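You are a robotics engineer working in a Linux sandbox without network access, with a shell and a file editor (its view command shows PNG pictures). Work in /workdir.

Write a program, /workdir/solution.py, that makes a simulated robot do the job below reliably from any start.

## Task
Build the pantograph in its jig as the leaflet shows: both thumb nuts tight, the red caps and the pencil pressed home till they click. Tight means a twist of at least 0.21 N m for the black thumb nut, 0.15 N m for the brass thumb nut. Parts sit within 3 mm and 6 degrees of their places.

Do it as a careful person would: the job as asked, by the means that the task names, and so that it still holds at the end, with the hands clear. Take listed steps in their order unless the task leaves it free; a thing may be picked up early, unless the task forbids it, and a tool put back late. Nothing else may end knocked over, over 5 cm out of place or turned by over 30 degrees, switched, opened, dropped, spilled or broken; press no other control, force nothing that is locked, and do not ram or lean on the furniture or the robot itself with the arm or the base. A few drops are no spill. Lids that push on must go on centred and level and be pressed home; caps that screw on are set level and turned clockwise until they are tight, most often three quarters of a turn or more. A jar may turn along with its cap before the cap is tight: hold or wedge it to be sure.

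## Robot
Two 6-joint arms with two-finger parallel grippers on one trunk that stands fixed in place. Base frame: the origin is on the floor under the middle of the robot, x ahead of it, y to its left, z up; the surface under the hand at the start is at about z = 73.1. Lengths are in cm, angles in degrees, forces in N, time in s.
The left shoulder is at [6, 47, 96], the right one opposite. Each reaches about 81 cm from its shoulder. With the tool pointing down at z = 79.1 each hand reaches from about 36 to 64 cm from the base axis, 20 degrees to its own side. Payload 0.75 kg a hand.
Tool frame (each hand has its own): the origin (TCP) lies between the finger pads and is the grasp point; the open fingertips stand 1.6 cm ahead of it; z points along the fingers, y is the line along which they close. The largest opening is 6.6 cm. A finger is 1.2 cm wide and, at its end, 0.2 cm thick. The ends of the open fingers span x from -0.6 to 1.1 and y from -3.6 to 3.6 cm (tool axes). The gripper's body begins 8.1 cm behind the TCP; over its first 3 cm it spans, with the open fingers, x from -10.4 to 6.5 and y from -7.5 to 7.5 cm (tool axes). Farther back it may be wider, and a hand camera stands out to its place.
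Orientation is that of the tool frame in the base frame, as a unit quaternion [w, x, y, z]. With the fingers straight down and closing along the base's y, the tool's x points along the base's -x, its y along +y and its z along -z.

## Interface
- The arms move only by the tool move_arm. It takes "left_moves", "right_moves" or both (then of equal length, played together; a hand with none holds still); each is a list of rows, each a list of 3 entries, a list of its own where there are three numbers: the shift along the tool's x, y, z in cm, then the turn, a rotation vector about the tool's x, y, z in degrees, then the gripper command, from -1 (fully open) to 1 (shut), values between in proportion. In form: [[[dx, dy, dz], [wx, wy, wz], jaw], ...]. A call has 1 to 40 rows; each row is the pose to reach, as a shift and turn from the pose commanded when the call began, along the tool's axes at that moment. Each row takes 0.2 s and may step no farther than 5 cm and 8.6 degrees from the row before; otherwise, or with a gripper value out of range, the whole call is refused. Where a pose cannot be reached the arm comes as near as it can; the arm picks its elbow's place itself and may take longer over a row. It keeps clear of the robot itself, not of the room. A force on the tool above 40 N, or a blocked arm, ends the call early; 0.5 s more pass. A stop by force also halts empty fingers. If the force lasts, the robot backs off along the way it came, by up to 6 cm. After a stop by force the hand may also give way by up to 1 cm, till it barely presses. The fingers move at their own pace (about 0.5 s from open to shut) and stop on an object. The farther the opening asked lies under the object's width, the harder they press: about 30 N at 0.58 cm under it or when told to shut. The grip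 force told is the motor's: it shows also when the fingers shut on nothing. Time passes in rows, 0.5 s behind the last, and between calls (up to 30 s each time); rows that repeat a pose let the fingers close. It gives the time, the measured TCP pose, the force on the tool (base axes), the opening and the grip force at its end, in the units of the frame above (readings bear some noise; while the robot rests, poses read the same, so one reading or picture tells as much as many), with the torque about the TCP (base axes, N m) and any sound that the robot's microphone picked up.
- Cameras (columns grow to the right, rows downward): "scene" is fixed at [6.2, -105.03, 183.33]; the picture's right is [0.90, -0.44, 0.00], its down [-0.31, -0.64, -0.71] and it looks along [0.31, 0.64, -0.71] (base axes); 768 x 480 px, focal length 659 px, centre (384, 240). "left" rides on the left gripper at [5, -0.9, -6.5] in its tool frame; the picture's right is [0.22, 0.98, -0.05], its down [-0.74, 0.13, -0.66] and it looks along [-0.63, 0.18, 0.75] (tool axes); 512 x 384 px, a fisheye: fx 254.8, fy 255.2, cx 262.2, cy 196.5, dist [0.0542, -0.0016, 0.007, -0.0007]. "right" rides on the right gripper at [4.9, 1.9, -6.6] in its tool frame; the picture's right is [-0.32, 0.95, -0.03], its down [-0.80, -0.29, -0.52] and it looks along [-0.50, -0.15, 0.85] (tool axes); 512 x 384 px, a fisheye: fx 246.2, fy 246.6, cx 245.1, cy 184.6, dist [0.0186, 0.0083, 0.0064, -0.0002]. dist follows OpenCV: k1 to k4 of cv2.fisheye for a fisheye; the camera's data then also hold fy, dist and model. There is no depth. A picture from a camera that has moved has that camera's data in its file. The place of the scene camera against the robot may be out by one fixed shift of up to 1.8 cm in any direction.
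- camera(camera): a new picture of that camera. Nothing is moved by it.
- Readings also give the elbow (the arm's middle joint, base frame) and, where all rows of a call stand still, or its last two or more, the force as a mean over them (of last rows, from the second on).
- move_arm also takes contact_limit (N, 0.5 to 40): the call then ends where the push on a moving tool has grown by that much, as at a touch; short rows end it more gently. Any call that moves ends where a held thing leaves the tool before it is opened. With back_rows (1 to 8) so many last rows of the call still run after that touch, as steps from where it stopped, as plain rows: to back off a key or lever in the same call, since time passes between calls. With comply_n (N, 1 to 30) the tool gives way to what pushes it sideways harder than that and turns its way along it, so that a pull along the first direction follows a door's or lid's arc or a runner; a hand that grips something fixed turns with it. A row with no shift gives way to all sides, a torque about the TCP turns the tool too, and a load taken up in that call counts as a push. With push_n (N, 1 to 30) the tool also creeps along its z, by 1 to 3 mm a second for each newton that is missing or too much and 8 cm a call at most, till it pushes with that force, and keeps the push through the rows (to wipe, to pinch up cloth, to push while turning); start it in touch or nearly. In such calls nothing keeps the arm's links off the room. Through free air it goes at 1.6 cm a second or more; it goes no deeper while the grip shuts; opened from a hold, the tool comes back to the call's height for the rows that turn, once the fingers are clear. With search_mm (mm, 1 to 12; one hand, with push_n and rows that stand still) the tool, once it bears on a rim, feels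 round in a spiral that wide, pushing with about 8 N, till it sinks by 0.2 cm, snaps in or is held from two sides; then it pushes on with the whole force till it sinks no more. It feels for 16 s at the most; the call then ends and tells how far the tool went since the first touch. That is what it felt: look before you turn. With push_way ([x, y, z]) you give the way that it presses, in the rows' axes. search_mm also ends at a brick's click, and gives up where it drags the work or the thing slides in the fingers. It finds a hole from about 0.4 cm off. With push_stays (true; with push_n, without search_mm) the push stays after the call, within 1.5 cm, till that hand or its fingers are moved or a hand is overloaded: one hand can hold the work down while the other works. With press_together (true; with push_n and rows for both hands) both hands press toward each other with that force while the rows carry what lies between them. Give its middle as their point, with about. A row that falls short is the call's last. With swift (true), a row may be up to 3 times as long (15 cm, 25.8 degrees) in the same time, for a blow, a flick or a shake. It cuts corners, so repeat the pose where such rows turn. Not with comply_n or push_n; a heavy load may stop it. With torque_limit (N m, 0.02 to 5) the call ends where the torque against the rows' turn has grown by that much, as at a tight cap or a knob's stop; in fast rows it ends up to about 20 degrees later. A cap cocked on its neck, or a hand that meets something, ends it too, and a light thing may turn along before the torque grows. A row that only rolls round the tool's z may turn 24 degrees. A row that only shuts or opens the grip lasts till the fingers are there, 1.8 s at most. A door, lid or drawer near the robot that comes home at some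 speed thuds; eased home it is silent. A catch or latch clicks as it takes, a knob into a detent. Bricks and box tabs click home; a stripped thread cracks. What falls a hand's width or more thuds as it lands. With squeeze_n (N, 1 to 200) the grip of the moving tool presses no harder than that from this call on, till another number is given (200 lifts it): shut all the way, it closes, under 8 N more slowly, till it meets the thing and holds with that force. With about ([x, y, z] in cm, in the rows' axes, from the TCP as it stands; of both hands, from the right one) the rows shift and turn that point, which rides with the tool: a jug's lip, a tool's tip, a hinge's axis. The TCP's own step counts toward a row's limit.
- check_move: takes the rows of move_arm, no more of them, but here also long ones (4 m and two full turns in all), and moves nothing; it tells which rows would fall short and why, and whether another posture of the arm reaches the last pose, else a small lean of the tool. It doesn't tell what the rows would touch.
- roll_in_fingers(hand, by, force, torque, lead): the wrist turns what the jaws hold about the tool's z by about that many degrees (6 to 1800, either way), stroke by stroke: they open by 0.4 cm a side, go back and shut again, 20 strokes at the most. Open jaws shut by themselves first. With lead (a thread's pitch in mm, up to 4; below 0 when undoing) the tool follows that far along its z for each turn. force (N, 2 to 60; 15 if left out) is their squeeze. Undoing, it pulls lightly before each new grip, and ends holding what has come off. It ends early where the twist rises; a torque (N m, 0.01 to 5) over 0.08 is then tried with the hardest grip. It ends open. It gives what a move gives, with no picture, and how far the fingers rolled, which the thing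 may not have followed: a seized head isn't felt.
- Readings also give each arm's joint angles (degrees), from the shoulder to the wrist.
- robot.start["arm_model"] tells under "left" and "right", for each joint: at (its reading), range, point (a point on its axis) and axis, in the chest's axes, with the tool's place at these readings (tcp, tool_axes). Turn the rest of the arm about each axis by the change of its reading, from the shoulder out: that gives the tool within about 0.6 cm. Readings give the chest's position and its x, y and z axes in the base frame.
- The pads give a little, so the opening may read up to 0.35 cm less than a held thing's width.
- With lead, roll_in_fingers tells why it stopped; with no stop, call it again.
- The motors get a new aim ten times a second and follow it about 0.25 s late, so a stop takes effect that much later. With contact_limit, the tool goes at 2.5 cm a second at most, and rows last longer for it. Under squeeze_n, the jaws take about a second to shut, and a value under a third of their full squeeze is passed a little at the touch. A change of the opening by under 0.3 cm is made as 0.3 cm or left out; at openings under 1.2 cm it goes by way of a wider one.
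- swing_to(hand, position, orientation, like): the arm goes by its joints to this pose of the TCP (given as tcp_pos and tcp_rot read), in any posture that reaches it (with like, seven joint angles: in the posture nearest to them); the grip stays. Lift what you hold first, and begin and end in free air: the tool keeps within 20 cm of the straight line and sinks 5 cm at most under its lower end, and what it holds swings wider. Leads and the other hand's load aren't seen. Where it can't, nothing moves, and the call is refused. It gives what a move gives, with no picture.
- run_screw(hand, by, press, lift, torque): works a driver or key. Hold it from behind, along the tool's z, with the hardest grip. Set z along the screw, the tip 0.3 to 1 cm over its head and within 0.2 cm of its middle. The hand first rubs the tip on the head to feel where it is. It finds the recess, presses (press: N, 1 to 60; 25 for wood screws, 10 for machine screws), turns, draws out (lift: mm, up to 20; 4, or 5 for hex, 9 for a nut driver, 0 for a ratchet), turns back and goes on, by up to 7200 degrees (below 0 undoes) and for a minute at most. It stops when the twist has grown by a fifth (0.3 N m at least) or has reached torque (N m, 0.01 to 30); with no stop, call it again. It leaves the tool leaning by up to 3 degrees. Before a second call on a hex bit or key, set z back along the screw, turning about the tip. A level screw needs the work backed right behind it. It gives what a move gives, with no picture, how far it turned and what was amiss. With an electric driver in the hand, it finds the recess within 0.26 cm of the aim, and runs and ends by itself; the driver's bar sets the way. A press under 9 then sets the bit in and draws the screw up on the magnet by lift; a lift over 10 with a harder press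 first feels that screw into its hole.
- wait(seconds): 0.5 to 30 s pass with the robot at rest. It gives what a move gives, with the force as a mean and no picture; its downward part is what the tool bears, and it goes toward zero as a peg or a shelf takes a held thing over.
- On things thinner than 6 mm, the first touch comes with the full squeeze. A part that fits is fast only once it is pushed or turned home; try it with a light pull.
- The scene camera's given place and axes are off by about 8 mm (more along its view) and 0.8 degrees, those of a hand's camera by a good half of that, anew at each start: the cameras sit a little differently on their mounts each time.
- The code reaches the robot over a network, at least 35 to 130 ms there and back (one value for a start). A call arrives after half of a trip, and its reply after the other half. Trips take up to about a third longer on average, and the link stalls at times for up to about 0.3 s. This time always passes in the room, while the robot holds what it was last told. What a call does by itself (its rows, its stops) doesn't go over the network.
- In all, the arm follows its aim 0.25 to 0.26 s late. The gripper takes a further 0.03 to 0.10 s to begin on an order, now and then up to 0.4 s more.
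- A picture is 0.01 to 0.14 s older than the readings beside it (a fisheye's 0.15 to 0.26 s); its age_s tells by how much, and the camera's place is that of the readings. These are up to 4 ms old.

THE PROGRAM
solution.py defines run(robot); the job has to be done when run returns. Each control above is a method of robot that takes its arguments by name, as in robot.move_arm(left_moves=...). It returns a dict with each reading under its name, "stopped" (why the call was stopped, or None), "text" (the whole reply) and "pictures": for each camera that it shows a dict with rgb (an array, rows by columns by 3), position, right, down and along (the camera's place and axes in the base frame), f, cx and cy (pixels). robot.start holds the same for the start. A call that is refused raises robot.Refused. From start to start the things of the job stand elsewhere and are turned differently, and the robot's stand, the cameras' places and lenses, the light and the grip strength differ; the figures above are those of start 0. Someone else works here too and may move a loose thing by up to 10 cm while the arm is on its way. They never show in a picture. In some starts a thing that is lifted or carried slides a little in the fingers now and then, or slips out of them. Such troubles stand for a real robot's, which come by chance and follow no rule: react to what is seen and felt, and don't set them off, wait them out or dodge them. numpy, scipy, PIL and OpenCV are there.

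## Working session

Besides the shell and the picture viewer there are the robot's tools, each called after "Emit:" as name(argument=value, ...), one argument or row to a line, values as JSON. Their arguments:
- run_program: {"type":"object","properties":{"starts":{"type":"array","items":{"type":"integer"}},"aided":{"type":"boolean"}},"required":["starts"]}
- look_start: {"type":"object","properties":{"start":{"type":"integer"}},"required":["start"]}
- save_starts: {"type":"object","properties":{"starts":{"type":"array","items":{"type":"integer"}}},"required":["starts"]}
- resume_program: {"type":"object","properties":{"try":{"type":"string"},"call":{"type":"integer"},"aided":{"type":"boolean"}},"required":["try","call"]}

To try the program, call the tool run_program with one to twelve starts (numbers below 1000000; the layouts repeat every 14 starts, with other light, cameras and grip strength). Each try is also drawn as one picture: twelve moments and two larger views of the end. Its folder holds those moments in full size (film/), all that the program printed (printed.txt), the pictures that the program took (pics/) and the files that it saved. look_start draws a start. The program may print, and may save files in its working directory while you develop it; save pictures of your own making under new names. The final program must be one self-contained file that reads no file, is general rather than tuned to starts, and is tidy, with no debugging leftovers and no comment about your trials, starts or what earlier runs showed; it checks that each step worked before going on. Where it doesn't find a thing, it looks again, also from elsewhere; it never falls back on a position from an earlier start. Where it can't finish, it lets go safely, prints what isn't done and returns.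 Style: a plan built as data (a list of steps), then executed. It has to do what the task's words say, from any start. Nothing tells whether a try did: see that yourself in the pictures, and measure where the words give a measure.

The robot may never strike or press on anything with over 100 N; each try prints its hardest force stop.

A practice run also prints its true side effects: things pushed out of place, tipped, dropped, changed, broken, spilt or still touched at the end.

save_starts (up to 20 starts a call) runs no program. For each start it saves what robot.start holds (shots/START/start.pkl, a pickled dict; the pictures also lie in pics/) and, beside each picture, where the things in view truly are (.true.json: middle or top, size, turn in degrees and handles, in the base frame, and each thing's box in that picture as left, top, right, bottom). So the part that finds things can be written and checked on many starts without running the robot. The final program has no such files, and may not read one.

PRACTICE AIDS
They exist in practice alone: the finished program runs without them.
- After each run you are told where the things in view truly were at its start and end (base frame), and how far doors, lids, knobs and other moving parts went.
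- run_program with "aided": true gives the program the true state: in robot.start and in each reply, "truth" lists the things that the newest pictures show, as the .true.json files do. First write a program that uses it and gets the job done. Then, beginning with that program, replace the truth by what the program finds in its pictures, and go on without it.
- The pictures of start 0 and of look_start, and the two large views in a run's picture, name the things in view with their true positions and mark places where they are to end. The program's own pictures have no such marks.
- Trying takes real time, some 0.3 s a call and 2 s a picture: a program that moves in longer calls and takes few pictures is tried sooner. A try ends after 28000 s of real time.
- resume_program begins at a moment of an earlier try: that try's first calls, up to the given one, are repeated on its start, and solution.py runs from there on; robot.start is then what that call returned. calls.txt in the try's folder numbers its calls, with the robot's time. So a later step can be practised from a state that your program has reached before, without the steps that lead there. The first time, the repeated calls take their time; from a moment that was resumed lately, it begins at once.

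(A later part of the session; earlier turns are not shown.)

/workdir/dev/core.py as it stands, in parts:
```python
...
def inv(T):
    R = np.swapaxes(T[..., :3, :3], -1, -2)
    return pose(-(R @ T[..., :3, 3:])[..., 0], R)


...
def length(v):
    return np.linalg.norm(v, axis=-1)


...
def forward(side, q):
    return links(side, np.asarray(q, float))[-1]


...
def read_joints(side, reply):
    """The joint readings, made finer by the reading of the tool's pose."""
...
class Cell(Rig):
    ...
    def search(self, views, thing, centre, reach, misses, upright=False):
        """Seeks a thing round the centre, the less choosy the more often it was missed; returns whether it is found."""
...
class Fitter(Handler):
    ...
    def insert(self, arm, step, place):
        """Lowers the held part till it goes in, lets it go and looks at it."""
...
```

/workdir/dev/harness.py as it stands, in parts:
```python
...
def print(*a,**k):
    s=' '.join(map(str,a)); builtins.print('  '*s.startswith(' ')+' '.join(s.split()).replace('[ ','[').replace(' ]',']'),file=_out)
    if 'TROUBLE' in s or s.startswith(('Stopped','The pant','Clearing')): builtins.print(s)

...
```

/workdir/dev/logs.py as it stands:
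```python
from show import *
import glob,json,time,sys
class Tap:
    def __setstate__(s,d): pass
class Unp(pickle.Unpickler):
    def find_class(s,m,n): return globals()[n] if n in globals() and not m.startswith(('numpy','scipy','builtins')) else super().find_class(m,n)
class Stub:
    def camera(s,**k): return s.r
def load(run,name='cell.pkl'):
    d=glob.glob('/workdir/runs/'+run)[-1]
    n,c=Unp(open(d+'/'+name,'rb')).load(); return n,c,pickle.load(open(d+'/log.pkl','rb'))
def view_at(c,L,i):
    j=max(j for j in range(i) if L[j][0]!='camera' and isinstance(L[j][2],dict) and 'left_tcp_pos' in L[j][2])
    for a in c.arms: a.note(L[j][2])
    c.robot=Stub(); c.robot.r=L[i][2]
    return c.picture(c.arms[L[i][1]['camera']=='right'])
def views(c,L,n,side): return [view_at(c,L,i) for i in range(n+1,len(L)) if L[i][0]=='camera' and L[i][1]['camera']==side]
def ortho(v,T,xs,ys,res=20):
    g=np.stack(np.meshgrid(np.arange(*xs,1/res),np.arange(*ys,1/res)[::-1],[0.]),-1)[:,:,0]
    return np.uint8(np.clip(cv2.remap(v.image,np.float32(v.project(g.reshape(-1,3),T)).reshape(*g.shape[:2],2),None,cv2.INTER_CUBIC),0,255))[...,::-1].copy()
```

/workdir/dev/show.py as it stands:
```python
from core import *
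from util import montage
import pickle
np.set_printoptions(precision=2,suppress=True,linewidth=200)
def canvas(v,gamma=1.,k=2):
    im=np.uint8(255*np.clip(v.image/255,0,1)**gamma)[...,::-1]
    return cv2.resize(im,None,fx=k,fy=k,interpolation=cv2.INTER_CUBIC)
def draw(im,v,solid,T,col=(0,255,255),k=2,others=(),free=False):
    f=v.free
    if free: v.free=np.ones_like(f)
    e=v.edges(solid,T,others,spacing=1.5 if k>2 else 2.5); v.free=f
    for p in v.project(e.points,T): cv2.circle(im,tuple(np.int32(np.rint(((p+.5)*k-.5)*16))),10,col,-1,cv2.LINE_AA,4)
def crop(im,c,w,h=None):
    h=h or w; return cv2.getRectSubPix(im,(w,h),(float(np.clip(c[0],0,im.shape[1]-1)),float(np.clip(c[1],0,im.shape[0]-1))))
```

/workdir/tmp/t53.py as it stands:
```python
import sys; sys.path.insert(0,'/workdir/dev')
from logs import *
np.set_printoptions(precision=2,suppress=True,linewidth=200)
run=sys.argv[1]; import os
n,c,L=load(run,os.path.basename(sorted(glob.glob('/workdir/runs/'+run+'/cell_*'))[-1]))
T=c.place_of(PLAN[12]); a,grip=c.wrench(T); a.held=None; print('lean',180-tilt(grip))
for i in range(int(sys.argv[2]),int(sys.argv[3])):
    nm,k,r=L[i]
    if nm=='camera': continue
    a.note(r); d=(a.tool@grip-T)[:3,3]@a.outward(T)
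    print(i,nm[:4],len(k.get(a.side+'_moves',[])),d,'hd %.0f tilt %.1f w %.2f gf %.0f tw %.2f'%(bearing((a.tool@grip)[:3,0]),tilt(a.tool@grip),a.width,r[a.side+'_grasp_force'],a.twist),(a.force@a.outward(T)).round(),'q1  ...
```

```bash
cd /workdir; for s in 2 5 16 19 30 33; do echo == $s; sed -n "/red cap \['apex/,/red cap \['left/p" runs/061_start$s/trace.txt | grep -v "^  F\|out of reach\|landed\|no grasp\|nowhere" | cut -c1-125 | awk '/over/{last=$0; n++; next} {if(last){print n"x" last; last=""; n=0}; print}' | head -14; done
```

```text
== 2
439 red cap ['apex']
  picked right w 1.44/1.55 m 0.82 lean 54 [0.02 -0.06 0.94] [0.02 -0.15 0.98]
  picked left w 1.44/1.55 m 0.71 lean 70 [0.04 -0.39 0.94] [0.02 -0.18 1.02]
3x  over 0.67 0.50 [-0.03 0.05 1.04] [-0.12 -0.22 -0.51] [-1.8 1.5 0.8] [-9. -0. -1.]
  drop [-37. 70. 43. 5. -0. -5.] [-0.03 0.01 2.59] [-0.1 0.1 0.2] [-8. 2. 0.]
  seated True 0.76 69 [0.01 0. -0.01 -0.86 -2.26 0.89]
  picked right w 0.59/0.69 m 0.66 lean 65 [0.25 0.44 7.09] [0.28 0.43 7.14]
  prod [37.7 65.6 39.6 -2. 9.8 1.5] [0.07 0.01 0.01 -0.36 -0.26 -0.19] 0.66 0.73
  [514] move_arm: None ['heard: snap']
  seated True 0.82 78 [0.04 0.02 0.02 -0.18 -1.32 -2.74]
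525 red cap ['left']
== 5
364 red cap ['apex']
  picked right w 1.49/1.60 m 0.81 lean 54 [-0.05 -0.01 1.11] [-0. 0. 1.12]
2x  over 0.72 0.51 [-0.07 -0.02 1.07] [-0. 0.03 -0.4] [-0.4 -0.2 0.4] [-18. -3. 4.]
  drop [38. 70. 38. -10. 13. 7.] [-0. 0.03 1.2] [-0.4 -0.2 0.4] [-18. -3. 4.]
  seated True 0.74 83 [-0.01 -0.01 -0. 0.21 -1.45 2.91]
  picked right w 0.65/0.71 m 0.74 lean 65 [0.24 0.76 6.31] [0.17 0.78 6.45]
  prod [31.6 67.1 38.8 66.4 21.8 -72.9] [-0.13 0.02 0.05 -0.62 -0.34 0.48] 0.65 0.73
  [414] move_arm: None ['heard: snap']
  seated True 0.76 69 [-0.01 0.04 0.02 0.36 -0.25 1.06]
425 red cap ['left']
== 16
390 red cap ['apex']
  picked right w 1.46/1.55 m 0.77 lean 54 [0.11 -0.19 0.9] [0.09 -0.13 0.98]
  TROUBLE ['apex'] the red cap is not where it was
  picked left w 1.43/1.55 m 0.76 lean 64 [-0.21 -0. 1.06] [-0.17 0. 1.01]
2x  over 0.79 0.47 [-0.09 0.01 1.01] [-0.01 -0.01 0.17] [0.5 -0.8 0.] [-4. 0. -3.]
  drop [-37. 70. 39. -2. 9. 2.] [-0.01 -0.01 2.97] [0.5 -0.8 0.] [-4. 0. -3.]
  seated True 0.46 40 [0.02 0.04 -1.28 -4.17 -1.15 -0.01]
  picked right w 0.59/0.69 m 0.69 lean 65 [0.28 0.49 7.52] [0.27 0.44 7.14]
  prod [37.7 65.3 39.4 -1.6 9.7 1.5] [-0.28 0.02 -0.19 0.79 0.96 0.46] 0.72 0.18
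  prod [37.6 65.2 40.3 0.6 8.2 -1.3] [-0.02 -0.01 0.03 0.53 -0.54 0.13] 0.68 0.16
  prod [37.6 65.6 38.8 -1.8 9.5 1.6] [-0.05 0. 0.04 -0.04 -0.14 0.04] 0.70 0.17
  prod [37.6 65.6 39.9 -0.1 8.9 -0.1] [0.06 0.02 -0.08 -0.2 0.38 0.03] 0.67 0.14
  seated True 0.46 33 [0.06 0.07 -1.15 -4.2 -3.49 0.04]
  TROUBLE ['apex'] the red cap does not sit as it should
== 19
380 red cap ['apex']
  picked right w 1.47/1.60 m 0.77 lean 55 [-0.02 -0.04 1.08] [-0. -0. 1.12]
1x  TROUBLE ['apex'] the red cap does not come to hang over its pin
  picked right w 1.50/1.60 m 0.69 lean 65 [0.04 0.18 1.04] [0.03 0.17 1.04]
2x  over 0.79 0.60 [-0.06 0.02 1.08] [-0.02 -0.01 -0.05] [0.2 0.1 0.1] [-8. -1. -1.]
  drop [37. 69. 45. -7. 1. 8.] [-0.02 -0.01 1.15] [0.2 0.1 0.1] [-8. -1. -1.]
  seated True 0.71 74 [0.02 0.04 0.01 1.32 -1.01 1.28]
  picked right w 0.63/0.71 m 0.73 lean 65 [-0.1 0.63 6.13] [0.04 0.79 6.45]
  prod [37.4 64.1 43.8 -3.1 9.5 1.9] [-0.1 -0.07 0.01 2.53 -0.66 -0.29] 0.70 0.61
  seated True 0.77 80 [0.01 -0.01 0.13 1.17 -0.58 -0.8]
  TROUBLE ['apex'] the red cap does not sit as it should
  seated True 0.77 127 [-0.01 0.01 -0. 1.29 -0.99 2.15]
  picked left w 1.17/1.29 m 0.72 lean 70 [-0.35 0.01 4.75] [-0.32 0. 4.66]
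  prod [-37.8 68.4 39.3 -0.4 6.4 0.8] [-0.11 0.02 0.15 0.05 -0.96 0.06] 0.53 0.76
== 30
428 red cap ['apex']
  picked right w 1.43/1.55 m 0.77 lean 55 [0.02 -0.15 1.] [0.05 -0.15 0.98]
  picked left w 1.43/1.55 m 0.56 lean 70 [0.02 -0.06 1.2] [0.06 -0.17 1.02]
2x  over 0.61 0.55 [-0.05 0.11 1.03] [-0.15 -0.17 -0.92] [-0.5 4. -0.4] [3. 1. -1.]
  drop [-37. 70. 45. -21. -2. 20.] [0.01 0.03 1.41] [0.4 0.7 0.8] [-1. -1. -0.]
  seated False 0.10 76 [0. 0. 0.1 0. 0. 0.]
  TROUBLE ['apex'] the red cap does not sit as it should
  seated False 0.38 61 [0. 0. 0.1 0. 0. 0.]
  seated False 0.37 48 [0. 0. 0.1 0. 0. 0.]
  seated False 0.35 65 [0. 0. 0.1 0. 0. 0.]
  seated False 0.33 53 [0. 0. 0.1 0. 0. 0.]
  seated False 0.35 63 [0. 0. 0.1 0. 0. 0.]
  seated False 0.39 64 [0. 0. 0.1 0. 0. 0.]
  seated False 0.36 68 [0. 0. 0.1 0. 0. 0.]
== 33
371 red cap ['apex']
  picked right w 1.48/1.59 m 0.74 lean 54 [0. 0.08 1.14] [0. -0. 1.12]
2x  over 0.77 0.49 [-0.07 -0. 1.05] [0.02 0.01 0.63] [0.5 1.3 -0.1] [14. 1. -1.]
  drop [37. 70. 36. -2. 17. 1.] [0.02 0.01 2.03] [0.5 1.3 -0.1] [14. 1. -1.]
  seated True 0.77 81 [-0.05 0.02 -0. 0.29 -1.32 -2.52]
  picked right w 0.64/0.71 m 0.74 lean 65 [-0.1 0.77 6.82] [0.05 0.79 6.43]
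  prod [32.3 65.3 40.7 65.3 20.6 -73.8] [-0.04 -0.02 -0.03 1.96 -0.62 -0.34] 0.59 0.78
  seated True 0.79 84 [0.02 -0.08 0.14 -0.07 -0.81 3.71]
  TROUBLE ['apex'] the red cap does not sit as it should
  seated True 0.80 123 [0.03 -0.09 0.01 0.71 -2.05 1.3]
  picked right w 1.16/1.28 m 0.71 lean 90 [-0.3 -0.01 4.84] [-0.34 -0.01 4.76]
  picked right w 1.16/1.28 m 0.68 lean 65 [-0.24 -0.02 4.69] [-0.31 -0.01 4.62]
  prod [37.3 65. 43.1 -1.2 8.9 0.5] [0.04 -0.04 -0.1 0.06 -0.11 -0.32] 0.58 0.74
  seated True 0.75 82 [0.07 0.02 0.14 -0.13 -0.25 1.49]
```

```bash
cd /workdir && sed -n "/red cap \['left/,\$p" runs/061_start5/trace.txt | cut -c1-125 | head -52
```

```text
425 red cap ['left']
  picked right w 1.49/1.60 m 0.82 lean 50 [0.02 -0.08 1.12] [0.07 -0.13 0.99]
  grip [0. 0.01 -0.09 -0.23 0.82 0.24] m 0.72 [47. 68.2 36.7 1.4 29. -1.1] 0
  settled [-0.09 -0.04 0.42] [0.2 3.3 0.] [10. -1. -1.]
  pecked [-0.14 0.02 -0.24] [-0.3 2.5 -0.] [13. -1. -1.]
  pecked [-0.16 0.05 -0.78] [-0.3 1.3 0.1] [19. -0. -2.]
  seated True 0.81 84 [0.01 -0.02 0.02 0.06 -1.11 -1.18]
  touch left [-37.9 55.2 55.4 0.6 46.5 -0.4] [0.1 0.04 0.05]
  [454] move_arm: None ['heard: snap']
  F5 0.0 [-0.03 0.02 -0.09] [6. 0. 7.]
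  seated True 0.82 84 [0.02 -0.07 0.05 -1.57 -0.85 3.68]
459 red cap ['right']
  picked right w 1.49/1.60 m 0.88 lean 19 [0.08 0. 0.96] [0.07 0.01 0.94]
  grip [-0.06 -0.01 0.05 0.25 -1.76 0.02] m 0.69 [36.1 54.9 52.2 -0. 54.5 -0.2] 0
  settled [-0.07 -0. 0.48] [0.1 -0.7 0.] [-8. -0. -2.]
  pecked [-0.04 -0. 0.05] [0.1 -1.2 -0.3] [7. -1. -0.]
  pecked [-0.1 -0.1 -0.51] [-0.3 -1.6 0.] [11. 0. -1.]
  seated True 0.75 79 [-0.03 -0.05 -0. 1.13 -1.22 0.19]
  touch right [36.1 55.6 53.2 -0.4 51.2 0.1] [0.01 -0.05 0.08]
  F5 0.0 [-0.11 -0.01 0.08] [1. 0. 3.]
  F10 1.6 [-0.13 -0.08 -0.01] [6. 1. 13.]
  F14 3.5 [-0.15 -0.11 -0.01] [9. 0. 15.]
  [486] move_arm: None ['heard: snap']
  F18 5.7 [-0.06 -0.07 -0.08] [-6. 0. 19.]
  seated True 0.74 71 [0.02 -0.03 0.04 1.55 -0.98 1.48]
490 brass thumb nut ['tracer']
  picked right w 2.38/2.47 m 0.82 lean 10 [0.11 -0.07 0.4] [0.08 -0.05 0.47]
  grip [-0.03 -0.01 0.05 0.08 -0.49 0.27] m 0.74 [48.3 58.7 45.1 -0.3 67.2 -0.1] 0
  settled [-0.09 -0.03 0.57] [-0. 0.6 0.] [14. -0. -1.]
  pecked [-0.05 -0.02 -0.1] [-0.1 0. 0.1] [14. 1. 1.]
  pecked [0.08 -0.01 -0.1] [-0. -0.6 0.] [16. -0. 4.]
  seated True 0.77 154 [0.06 0.05 0.09 -0.26 -0.59 2.79]
  stroke 15 [-0.17 -0.07 0.61] [58.7 47. 50.7] 2.8 [-4. -4. 8.] 0.02
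  stroke 15 [-0.07 -0.07 0.42] [58.8 47. 50.6] 2.8 [-1. -2. 10.] -0.05
  stroke 15 [-0.07 -0.08 0.46] [59. 46.6 49.9] 2.7 [8. 11. 14.] 0.00
  stroke 16 [-0.13 -0.08 0.65] [59.1 46.1 55.7] 3.2 [-2. -3. 10.] -0.01
  stroke 16 [0.02 -0.3 0.14] [59.4 46.4 52.8] 2.5 [1. 0. 11.] 0.11
  stroke 17 [-0.05 -0.03 0.68] [59.1 46.2 57.7] 3.7 [1. 1. 11.] -0.00
  stroke 16 [-0.16 -0.02 0.44] [59.1 46.4 55.1] 3.2 [-2. -1. 9.] -0.00
  stroke 16 [-0.11 -0.04 0.38] [59.1 46.6 53.] 3.2 [-5. -5. 13.] 0.01
  stroke 17 [-0.32 -0.24 0.] [59.6 46.4 56.8] 3.1 [-7. -9. 8.] 0.10
  [588] move_arm: stopped in row 11 (right hand): the torque grew by the amount asked; the commanded pose is now the measured
  twist 0.27 w 2.27
  twist 0.32 w 2.27
  stroke 16 [-0.06 -0.55 -0.25] [59.8 45.8 19.6] 1.7 [4. 3. 2.] 0.32
  seated True 0.83 164 [-0.01 -0.02 0.54 0.28 -0.35 0.26]
  TROUBLE ['tracer'] the brass thumb nut does not sit as it should
  seated True 0.81 238 [-0.03 -0.04 0.53 -0.23 -0.07 0.43]
  TROUBLE ['tracer'] the brass thumb nut does not sit as it should
  seated True 0.81 240 [-0.01 -0. 0.52 0.11 -0.14 0.75]
  TROUBLE ['tracer'] the brass thumb nut does not sit as it should
  seated True 0.81 238 [-0.03 -0.01 0.52 0.25 0.25 0.35]
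```

```bash
cd /workdir && sed -n "/brass thumb nut \[/,\$p" runs/061_start2/trace.txt | cut -c1-110 | awk '/stroke/{n++; if(n%5!=1 && !t) next} {t=/twist/; print}' | head -60
```

```text
611 brass thumb nut ['tracer']
  picked right w 2.34/2.40 m 0.84 lean 15 [0.1 0.01 0.53] [0.13 0.02 0.46]
  grip [-0. 0.01 0.02 0.22 -0.17 -0.09] m 0.71 [48.7 58.1 46.9 -0.6 61.2 0.3] 0
  settled [-0.25 0.03 0.48] [0. 1.1 -0.1] [1. 0. -3.]
  pecked [-0.05 -0.01 -0.04] [0.2 0.2 -0.1] [13. 0. -1.]
  pecked [0.09 -0.03 -0.27] [0.1 -0.5 -0.1] [15. 1. 4.]
  seated True 0.78 142 [0.05 0. -0.08 0.36 -0.48 0.49]
  stroke 12 [-0.09 -0.06 0.57] [58.4 49.3 42.6] 3.0 [1. 1. 10.] -0.01
  stroke 11 [-0.11 -0.08 -0.27] [58. 51.9 38.3] 3.4 [8. 11. 13.] -0.00
  stroke 10 [-0.07 -0.09 0.4] [56.9 52.8 34.8] 3.6 [2. 4. 11.] -0.03
  stroke 8 [-0.23 -0.14 -0.18] [56.8 54.3 28.3] 3.2 [6. 10. 12.] -0.02
  stroke 11 [-0.06 -0.04 0.13] [58.5 50. 40.9] 3.1 [2. 4. 10.] -0.01
  stroke 10 [-0.02 -0.03 -0.13] [58.2 51.3 36.3] 3.2 [2. 3. 12.] -0.00
  stroke 10 [-0.03 -0.05 -0.1] [57.5 52.7 33.2] 3.4 [3. 4. 11.] 0.02
  [891] move_arm: stopped in row 5 (right hand): the torque grew by the amount asked; the commanded pose is no
  twist 0.16 w 2.31
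  twist 0.11 w 2.34
  twist 0.09 w 2.34
  twist 0.08 w 2.34
  stroke 12 [-0.08 -0.18 -0.52] [59.1 49.7 -28.3] 1.2 [1. 2. 9.] 0.03
  twist 0.17 w 2.31
  twist 0.15 w 2.34
  twist 0.10 w 2.34
  twist 0.09 w 2.34
  twist 0.01 w 2.34
  twist 0.02 w 2.31
  twist 0.03 w 2.31
  twist 0.08 w 2.27
  twist 0.15 w 2.27
  twist 0.29 w 2.31
  twist 0.32 w 2.31
  stroke 12 [-0.2 -0.26 -0.44] [59.1 49.2 -7.] 0.7 [0. -0. 8.] 0.32
  seated True 0.76 150 [0.02 0.02 0.07 0.29 -0.2 -2.85]
931 black thumb nut ['anchor']
  picked right w 2.94/3.07 m 0.84 lean 15 [0.09 0.01 0.59] [0.13 0.01 0.46]
  picked left w 2.94/3.07 m 0.82 lean 0 [0.04 0.09 0.52] [-0. 0. 0.44]
  grip [-0.02 -0.02 0.06 0.8 -1.68 0.01] m 0.72 [-36.8 44.8 72.5 -0.3 65.3 0.2] 0
  settled [-0.07 0.05 0.72] [0.1 -0.1 0.3] [3. 0. 0.]
  pecked [0.03 -0.01 0.08] [-0.1 -1.2 -0.1] [7. 0. 2.]
  pecked [-0.01 0.01 -0.23] [-0. -1.6 -0.2] [8. 2. 8.]
  seated True 0.71 149 [0.01 0.04 -0. 0.21 0.41 1.39]
  [992] move_arm: stopped in row 40 (left hand): the torque grew by the amount asked; the commanded pose is no
  twist 0.10 w 3.04
  twist 0.10 w 3.04
  twist 0.07 w 3.04
  twist 0.08 w 3.04
  twist 0.09 w 3.04
  twist 0.06 w 3.04
  twist 0.07 w 3.04
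  twist 0.06 w 3.04
  twist 0.06 w 3.04
  twist 0.08 w 3.04
  twist 0.03 w 3.04
  twist 0.08 w 3.04
  twist 0.08 w 3.04
  twist 0.09 w 3.04
  twist 0.06 w 3.04
  twist 0.02 w 3.04
  twist 0.09 w 3.04
  twist 0.03 w 3.04
```

```bash
cd /workdir && cat > dev/moved.py <<'E'
"""moved.py RUN a b name..: true places whenever they changed (aided runs)"""
from logs import *
L=pickle.load(open('/workdir/runs/'+sys.argv[1]+'/log.pkl','rb')); known=[]
for i in range(int(sys.argv[2]),min(len(L),int(sys.argv[3]))):
    r=L[i][2]
    for t in (r.get('truth') or []) if isinstance(r,dict) else []:
        if t['name'] in sys.argv[4:]:
            p=np.array(t['centre']); old=[k for k in known if k[0]==t['name'] and length(k[1]-p)<3.5]
            if not old or length(old[0][1]-p)>.22:
                print(i,'(last same %s)'%(old[0][2] if old else ''),t['name'],t['centre'],t.get('tilt')); known=[k for k in known if not old or k is not old[0]]+[[t['name'],p,i]]
            else: old[0][2]=i
E
python3 dev/moved.py 061_start5 440 640 "anchor bar" "short bar" "tracer pin"; python3 dev/moved.py 061_start2 900 1200 "anchor block" "tracer pin";  sed -n "/black thumb nut \[/,\$p" runs/061_start2/trace.txt | cut -c1-110 | awk '/twist/{printf "%s ",$2; next} {print}' | sed -n 9,30p
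```

```text
440 (last same ) tracer pin [46.1, -1.2, 75.2] 0
440 (last same ) anchor bar [56.1, 8.0, 75.1] 0
440 (last same ) short bar [51.2, 3.4, 75.7] 0
440 (last same ) short bar [51.4, -5.4, 75.1] 0
519 (last same 518) tracer pin [46.2, -1.1, 75.4] 1
520 (last same 519) tracer pin [46.0, -1.2, 75.2] 1
541 (last same 540) tracer pin [46.1, -1.2, 75.4] 0
541 (last same 540) short bar [51.1, 3.4, 75.9] 1
542 (last same 541) tracer pin [46.0, -1.2, 75.2] 2
543 (last same 542) tracer pin [46.3, -0.9, 76.0] 3
543 (last same 542) anchor bar [56.2, 8.0, 75.3] 2
543 (last same 542) short bar [51.3, 3.5, 76.3] 4
543 (last same 542) short bar [51.6, -5.2, 75.6] 4
544 (last same 543) tracer pin [46.1, -1.1, 75.6] 9
544 (last same 543) anchor bar [56.1, 8.0, 75.1] 1
544 (last same 543) short bar [51.2, 3.4, 76.1] 2
544 (last same 543) short bar [51.5, -5.3, 75.4] 2
550 (last same 549) anchor bar [56.1, 8.0, 75.6] 1
550 (last same 549) short bar [51.1, 3.3, 76.3] 1
550 (last same 549) short bar [51.4, -5.4, 75.8] 1
552 (last same 551) tracer pin [46.1, -1.2, 75.2] 0
552 (last same 551) anchor bar [56.1, 8.0, 75.1] 0
552 (last same 551) short bar [51.2, 3.4, 75.7] 0
552 (last same 551) short bar [51.5, -5.4, 75.1] 0
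562 (last same 561) tracer pin [46.1, -1.2, 75.5] 1
562 (last same 561) short bar [51.2, 3.4, 76.0] 2
563 (last same 562) tracer pin [46.1, -1.2, 75.2] 0
563 (last same 562) short bar [51.2, 3.4, 75.7] 0
570 (last same 569) tracer pin [46.1, -1.2, 75.5] 2
571 (last same 570) tracer pin [46.1, -1.2, 75.2] 0
576 (last same 575) tracer pin [46.3, -0.9, 75.9] 1
576 (last same 575) short bar [51.3, 3.6, 76.2] 3
576 (last same 575) short bar [51.7, -5.2, 75.5] 3
577 (last same 576) tracer pin [46.2, -1.0, 75.7] 2
582 (last same 581) tracer pin [46.0, -1.1, 75.7] 9
582 (last same 581) anchor bar [56.2, 8.0, 75.3] 1
582 (last same 581) short bar [51.2, 3.3, 76.1] 2
582 (last same 581) short bar [51.5, -5.4, 75.5] 2
584 (last same 583) tracer pin [46.1, -0.7, 75.8] 1
584 (last same 583) short bar [51.2, 3.7, 76.1] 3
584 (last same 583) short bar [51.5, -5.0, 75.7] 2
585 (last same 584) tracer pin [46.1, -1.1, 75.6] 12
585 (last same 584) anchor bar [56.1, 8.1, 75.1] 1
585 (last same 584) short bar [51.2, 3.4, 76.1] 2
585 (last same 584) short bar [51.5, -5.3, 75.4] 2
588 (last same 587) tracer pin [46.0, -1.4, 75.6] 18
588 (last same 587) anchor bar [56.1, 7.6, 76.1] 4
588 (last same 587) short bar [51.0, 2.8, 76.5] 3
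588 (last same 587) short bar [51.4, -5.6, 75.5] 3
591 (last same 590) tracer pin [46.1, -1.2, 75.2] 0
591 (last same 590) anchor bar [56.3, 7.9, 76.0] 4
591 (last same 590) short bar [51.2, 3.2, 76.3] 4
591 (last same 590) short bar [51.5, -5.4, 75.2] 0
900 (last same ) anchor block [46.4, 17.1, 74.9] 0
900 (last same ) tracer pin [47.2, 0.1, 75.1] 0
909 (last same 908) tracer pin [47.2, 0.1, 75.4] 0
910 (last same 909) tracer pin [47.2, 0.1, 75.1] 0
1151 (last same 1150) anchor block [46.4, 17.2, 75.1] 0
1152 (last same 1151) anchor block [46.3, 17.2, 74.9] 0
  stroke 55 [-0.02 0.05 0.63] [44.4 75.5 165.1] 2.0 [-0. 2. 12.] 0.08
  [992] move_arm: stopped in row 40 (left hand): the torque grew by the amount asked; the commanded pose is no
0.10 0.10 0.07 0.08 0.09 0.06 0.07 0.06 0.06 0.08 0.03 0.08 0.08 0.09 0.06 0.02 0.09 0.03 0.09 0.07 0.07 0.06 0.08 0.01 0.09   stroke 55 [-0.04 -0. 0.48] [44.5 75.7 139.1] 1.7 [3. -3. 1.] 0.09
0.10 0.08 0.08 0.11 0.07 0.12 0.07 0.07 0.06 0.10 0.05 0.09 0.09 0.09 0.07 0.10 0.13 0.07 0.10 0.05 0.08 0.09 0.11 0.09 0.10   stroke 55 [-0.04 0. 0.54] [43.5 77.5 -90.6] 0.2 [-3. 3. 9.] 0.10
0.09 0.08 0.12 0.10 0.11 0.05 0.12 0.09 0.13 0.10 -0.00 0.13 0.10 0.08 0.09 0.08 0.08 0.15 0.05 0.05 0.09 0.10 0.09 0.10 0.08   stroke 55 [-0.08 0.01 0.37] [43.4 78.1 -90.9] 0.5 [6. -3. 8.] 0.08
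0.10 0.08 0.08 0.09 0.07 0.07 0.07 0.10 0.11 0.07 0.10 0.08 0.03 0.07 0.10 0.07 0.13 0.09 0.07 0.07 0.16 0.04 0.12 0.11 0.06   stroke 55 [-0.02 0.14 0.21] [43.1 79. -91.5] 1.1 [10. -6. 11.] 0.06
0.11 0.08 0.02 0.07 0.10 0.10 0.09 0.11 0.08 0.07 0.10 0.05 0.07 0.05 0.06 0.10 0.10 0.11 0.09 0.11 0.08 0.05 0.06 0.05 0.02   stroke 54 [-0.09 0.04 0.25] [42.8 79.6 -84.6] 1.6 [10. -9. 10.] 0.02
0.02 0.11 0.09 0.10 0.04 0.11 0.10 0.11 0.13 0.11 0.13 0.09 0.10 0.09 0.13 0.08 0.14 0.13 0.12 0.11 0.12 0.11 0.07 0.04 0.05   stroke 54 [-0.1 0.11 0.19] [42.6 80.1 -84.4] 2.0 [10. -7. 10.] 0.05
0.04 0.11 0.12 0.09 0.07 0.13 0.10 0.07 0.11 0.08 0.11 0.14 0.06 0.07 0.08 0.08 0.08 0.09 0.15 0.08 0.06 0.08 0.09 0.04 0.06   stroke 55 [-0.1 0.01 0.02] [43. 79.6 -90.2] 1.6 [3. -2. 9.] 0.06
0.12 0.07 0.09 0.13 0.09 0.13 0.10 0.14 0.09 0.12 0.14 0.06 0.17 0.15 0.11 0.15 0.15 0.13 0.14 0.11 0.10 0.12 0.11 0.10 0.07   stroke 55 [-0.02 0.17 -0.15] [42.5 81.1 -90.5] 2.7 [12. -8. 8.] 0.07
0.09 0.07 0.13 0.05 0.04 0.14 0.05 0.11 0.12 0.11 0.13 0.09 0.14 0.12 0.09 0.16 0.07 0.14 0.16 0.15 0.15 0.11 0.16 0.07 0.15   stroke 55 [-0.06 0.2 -0.19] [43.4 79.3 -90.2] 1.2 [13. -8. 8.] 0.15
0.05 0.10 0.08 0.12 0.11 0.13 0.07 0.13 0.14 0.15 0.14 0.15 0.14 0.17 0.11 0.13 0.14 0.14 0.10 0.08 0.14 0.14 0.11 0.11 0.07   stroke 55 [-0.07 0.16 -0.12] [42.2 81.6 -90.5] 2.9 [11. -7. 11.] 0.07
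0.06 0.05 0.12 0.14 0.05 0.09 0.11 0.12 0.17 0.08 0.08 0.07 0.08 0.14 0.12 0.11 0.15 0.11 0.16 0.13 0.15 0.15 0.12 0.11 0.17   stroke 55 [0.01 0.37 -0.42] [43.5 79.6 -90.3] 1.3 [20. -10. 7.] 0.17
0.08 0.10 0.14 0.10 0.13 0.12 0.11 0.05 0.16 0.10 0.11 0.14 0.10 0.15 0.15 0.14 0.16 0.14 0.12 0.16 0.18 0.11 0.09 0.12 0.13   stroke 55 [-0.03 0.23 -0.14] [42.3 81.4 -90.3] 2.8 [14. -9. 7.] 0.13
0.15 0.07 0.13 0.10 0.10 0.12 0.14 0.16 0.14 0.12 0.18 0.20 0.29 0.17 0.28 0.36 0.42   stroke 55 [0.03 0.84 -0.47] [43.2 80.4 -114.2] 0.9 [19. -6. 7.] 0.42
  seated False 0.28 158 [0. 0. 0.1 0. 0. 0.]
  TROUBLE ['anchor'] the black thumb nut does not sit as it should
  seated False 0.15 221 [0. 0. 0.1 0. 0. 0.]
  TROUBLE ['anchor'] the black thumb nut does not sit as it should
  seated False 0.10 232 [0. 0. 0.1 0. 0. 0.]
  TROUBLE ['anchor'] the black thumb nut does not sit as it should
  seated False 0.07 230 [0. 0. 0.1 0. 0. 0.]
```

```bash
cd /workdir && python3 tmp/t53.py 061_start5 536 553 | cut -c1-100;  python3 tmp/t53.py 061_start5 568 590 | cut -c1-100; python3 dev/moved.py 061_start2 1200 1470 "anchor block" | head -20
```

```text
lean 10.000000000000028
536 move 12 [-0.37  0.06  0.76] hd 139 tilt 2.1 w 3.82 gf 0 tw 0.03 [14. -1. -2.] q1 58.9 
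537 move 1 [-0.19  0.06  0.34] hd 139 tilt 3.1 w 3.82 gf 0 tw -0.00 [10. -0. -1.] q1 58.9 
538 move 2 [-0.23  0.03  0.5 ] hd 139 tilt 3.2 w 3.82 gf 0 tw -0.01 [-4.  1. -2.] q1 58.9 
539 move 1 [-0.15 -0.02  0.51] hd 139 tilt 3.4 w 3.82 gf 0 tw -0.02 [-4.  0. -3.] q1 58.9 
540 move 1 [ 0.02 -0.    0.73] hd 139 tilt 3.8 w 3.82 gf 0 tw -0.00 [ 2.  0. -3.] q1 58.9 
541 move 2 [0.09 0.03 1.06] hd 139 tilt 3.9 w 2.41 gf 24 tw -0.06 [-9.  2.  0.] q1 58.9 
542 move 17 [-0.15  0.05  0.65] hd 44 tilt 3.2 w 2.39 gf 24 tw -0.01 [-4. -0. 10.] q1 59.1 
543 move 2 [0.23 0.07 1.49] hd 44 tilt 3.7 w 2.39 gf 24 tw -0.02 [-8. -1.  0.] q1 59.2 
544 move 2 [0.26 0.12 1.49] hd 44 tilt 3.6 w 3.80 gf 0 tw 0.02 [-3. -0. -0.] q1 59.2 
545 move 13 [-0.16  0.02  1.  ] hd 141 tilt 2.4 w 3.80 gf 0 tw 0.01 [-2.  1. -2.] q1 59.2 
546 move 1 [0.11 0.03 0.96] hd 142 tilt 3.6 w 3.80 gf 0 tw 0.01 [ 9. -1. -0.] q1 59.2 
547 move 1 [0.   0.06 0.48] hd 141 tilt 4.0 w 3.80 gf 0 tw 0.00 [11. -0. -1.] q1 59.2 
548 move 1 [-0.02  0.09  0.58] hd 141 tilt 3.9 w 3.80 gf 0 tw 0.04 [-7.  0. -2.] q1 59.2 
549 move 2 [-0.02  0.07  0.62] hd 141 tilt 3.9 w 2.38 gf 24 tw 0.01 [-2.  1. -0.] q1 59.2 
550 move 16 [-0.21 -0.22  0.14] hd 46 tilt 2.5 w 2.27 gf 24 tw 0.11 [ 1. -0. 11.] q1 59.4 
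551 move 2 [-0.19 -0.21  0.16] hd 46 tilt 2.6 w 2.27 gf 23 tw 0.04 [12.  1.  1.] q1 59.3 
552 move 2 [-0.28 -0.21  0.1 ] hd 46 tilt 2.5 w 3.76 gf 0 tw 0.01 [ 1. -0. -1.] q1 59.3 
lean 10.000000000000028
568 move 2 [0.04 0.01 0.63] hd 140 tilt 3.6 w 2.39 gf 24 tw 0.05 [11. -1. -1.] q1 59.2 
569 move 16 [-0.12  0.11  0.44] hd 45 tilt 3.2 w 2.38 gf 24 tw -0.00 [-2.  1.  9.] q1 59.1 
570 move 2 [-0.08  0.12  0.77] hd 44 tilt 3.1 w 2.38 gf 23 tw 0.01 [-14.  -1.   0.] q1 59.2 
571 move 2 [0.08 0.13 0.8 ] hd 44 tilt 3.4 w 3.76 gf 0 tw -0.00 [-2. -0. -2.] q1 59.2 
572 move 13 [-0.39  0.02  0.63] hd 142 tilt 2.4 w 3.76 gf 0 tw 0.01 [12. -0. -2.] q1 59.2 
573 move 1 [-0.08 -0.01  0.65] hd 142 tilt 3.8 w 3.76 gf 0 tw 0.00 [12. -0. -1.] q1 59.2 
574 move 2 [-0.02 -0.01  0.54] hd 142 tilt 4.1 w 2.39 gf 24 tw 0.01 [16. -1.  2.] q1 59.0 
575 move 16 [-0.1   0.06  0.38] hd 47 tilt 3.2 w 2.38 gf 24 tw 0.01 [-8.  1. 13.] q1 59.1 
576 move 2 [0.28 0.09 1.13] hd 46 tilt 3.5 w 2.38 gf 24 tw 0.01 [ 4. -0.  0.] q1 59.1 
577 move 2 [0.3  0.14 1.09] hd 47 tilt 3.5 w 3.76 gf 0 tw -0.01 [-2.  1. -1.] q1 59.1 
578 move 13 [-0.28 -0.04  0.91] hd 144 tilt 3.2 w 3.76 gf 0 tw 0.03 [-1.  1. -2.] q1 59.2 
579 move 2 [-0.18 -0.12  0.15] hd 144 tilt 4.5 w 3.76 gf 0 tw 0.02 [15. -1. -2.] q1 59.2 
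580 move 2 [0.02 0.02 0.71] hd 144 tilt 4.9 w 3.76 gf 0 tw 0.04 [-9.  1. -2.] q1 59.2 
581 move 2 [0.   0.02 0.73] hd 144 tilt 4.9 w 2.41 gf 23 tw -0.01 [-7.  0.  1.] q1 59.2 
582 move 18 [-0.39  0.08  0.  ] hd 43 tilt 3.1 w 2.30 gf 24 tw 0.10 [-11.  -1.   8.] q1 59.6 
583 move 2 [-0.41  0.11  0.04] hd 43 tilt 3.1 w 2.29 gf 24 tw 0.06 [-9. -1.  0.] q1 59.6 
584 move 2 [-0.43  0.01  0.04] hd 43 tilt 2.9 w 3.76 gf 0 tw 0.03 [ 3. -1. -2.] q1 59.6 
585 move 13 [-0.03  0.02  1.02] hd 140 tilt 2.0 w 3.80 gf 0 tw 0.03 [13.  0. -1.] q1 59.7 
586 move 2 [0.12 0.03 0.64] hd 140 tilt 3.0 w 3.80 gf 0 tw 0.03 [12.  0.  0.] q1 59.7 
587 move 2 [0.13 0.04 0.63] hd 140 tilt 3.0 w 2.36 gf 24 tw 0.06 [12. -1.  1.] q1 59.7 
588 move 16 [-0.48 -0.38 -0.14] hd 79 tilt 2.0 w 2.27 gf 24 tw 0.04 [-12.  -0.   1.] q1 59.9 in row 
589 move 2 [-0.45 -0.36 -0.24] hd 77 tilt 1.6 w 2.27 gf 24 tw 0.27 [13.  1.  7.] q1 59.8 
1200 (last same ) anchor block [46.3, 17.2, 74.9] 0
1424 (last same 1423) anchor block [45.7, 17.1, 76.1] 10
1426 (last same 1425) anchor block [44.0, 17.9, 75.4] 2
```

```bash
cd /workdir && cat > tmp/t54.py <<'E'
import sys; sys.path.insert(0,'/workdir/dev')
from logs import *
import re
for d in ['/workdir/runs/061_start%d'%s for s in (2,19,33)]+sorted(glob.glob('/workdir/runs/039_start*')):
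    tr=open(d+'/trace.txt').read(); L=pickle.load(open(d+'/log.pkl','rb')); out=d[-7:]
    for nut,nxt in (('brass thumb nut','black thumb nut'),('black thumb nut','pencil')):
        a=re.search(r'^(\d+) %s \['%nut,tr,re.M); b=re.search(r'^(\d+) %s \['%nxt,tr,re.M)
        if not a: continue
        G={}
        for nm,k,r in L[int(a.group(1)):int(b.group(1)) if b else None]:
            if nm!='move_arm': continue
            side='left' if 'left_moves' in k else 'right'; rows=k[side+'_moves']
            R=Rotation.from_rotvec([x[1] for x in rows],degrees=True); last=R[-1] if len(rows)<3 else R[-3].inv()*R[-1]
            w=last.as_rotvec(degrees=True)[2]
            if abs(w)<2: continue
            tw=-np.dot(r[side+'_ft_torque'],forward(side,read_joints(side,r))[:3,2])
            G.setdefault((side[0],'cw' if w>0 else 'ccw','shut' if r[side+'_grasp_force']>10 else 'open'),[]).append(tw)
        out+=' | '+' '.join('%s-%s-%s %.2f'%(*k,np.median(v)) for k,v in sorted(G.items()) if len(v)>3)
    print(out)
E
python3 tmp/t54.py
```

```text
_start2 | r-ccw-open 0.02 r-cw-shut 0.01 | l-ccw-open -0.01 l-cw-shut 0.10
start19 | r-ccw-open 0.02 r-cw-shut 0.01 | l-ccw-open 0.00 l-cw-shut 0.08
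start33 | r-ccw-open 0.01 r-cw-shut 0.02 | l-ccw-open -0.01 l-cw-shut 0.06
start42 | r-ccw-open -0.01 r-cw-shut 0.06 | l-ccw-open -0.02 l-cw-shut 0.06
start43 | r-ccw-open -0.01 r-cw-shut 0.04
start45 | l-ccw-open -0.01 l-cw-shut 0.04 | l-ccw-open -0.02 l-cw-shut 0.07
start46 | r-ccw-open -0.02 r-cw-shut 0.06 | l-ccw-open -0.03 l-cw-shut 0.07
start48 | r-ccw-open -0.02 r-cw-shut 0.05 | l-ccw-open -0.01 l-cw-shut 0.03
start49 | r-ccw-open -0.01 r-cw-shut 0.06 | l-ccw-open -0.01 l-cw-shut 0.03
start50 | r-ccw-open -0.02 r-cw-shut 0.05 | l-ccw-open -0.01 l-cw-shut 0.07
start51
start52 | r-ccw-open -0.01 r-cw-shut 0.03 | l-ccw-open -0.00 l-cw-shut 0.05
start53 | r-ccw-open -0.01 r-cw-shut 0.11 | l-ccw-open -0.03 l-cw-shut 0.07
start54 | r-ccw-open -0.01 r-cw-shut 0.04 | l-ccw-open -0.01 l-cw-shut 0.06
start55 | r-ccw-open -0.01 r-cw-shut 0.02 | l-ccw-open -0.01 l-cw-shut 0.06
```

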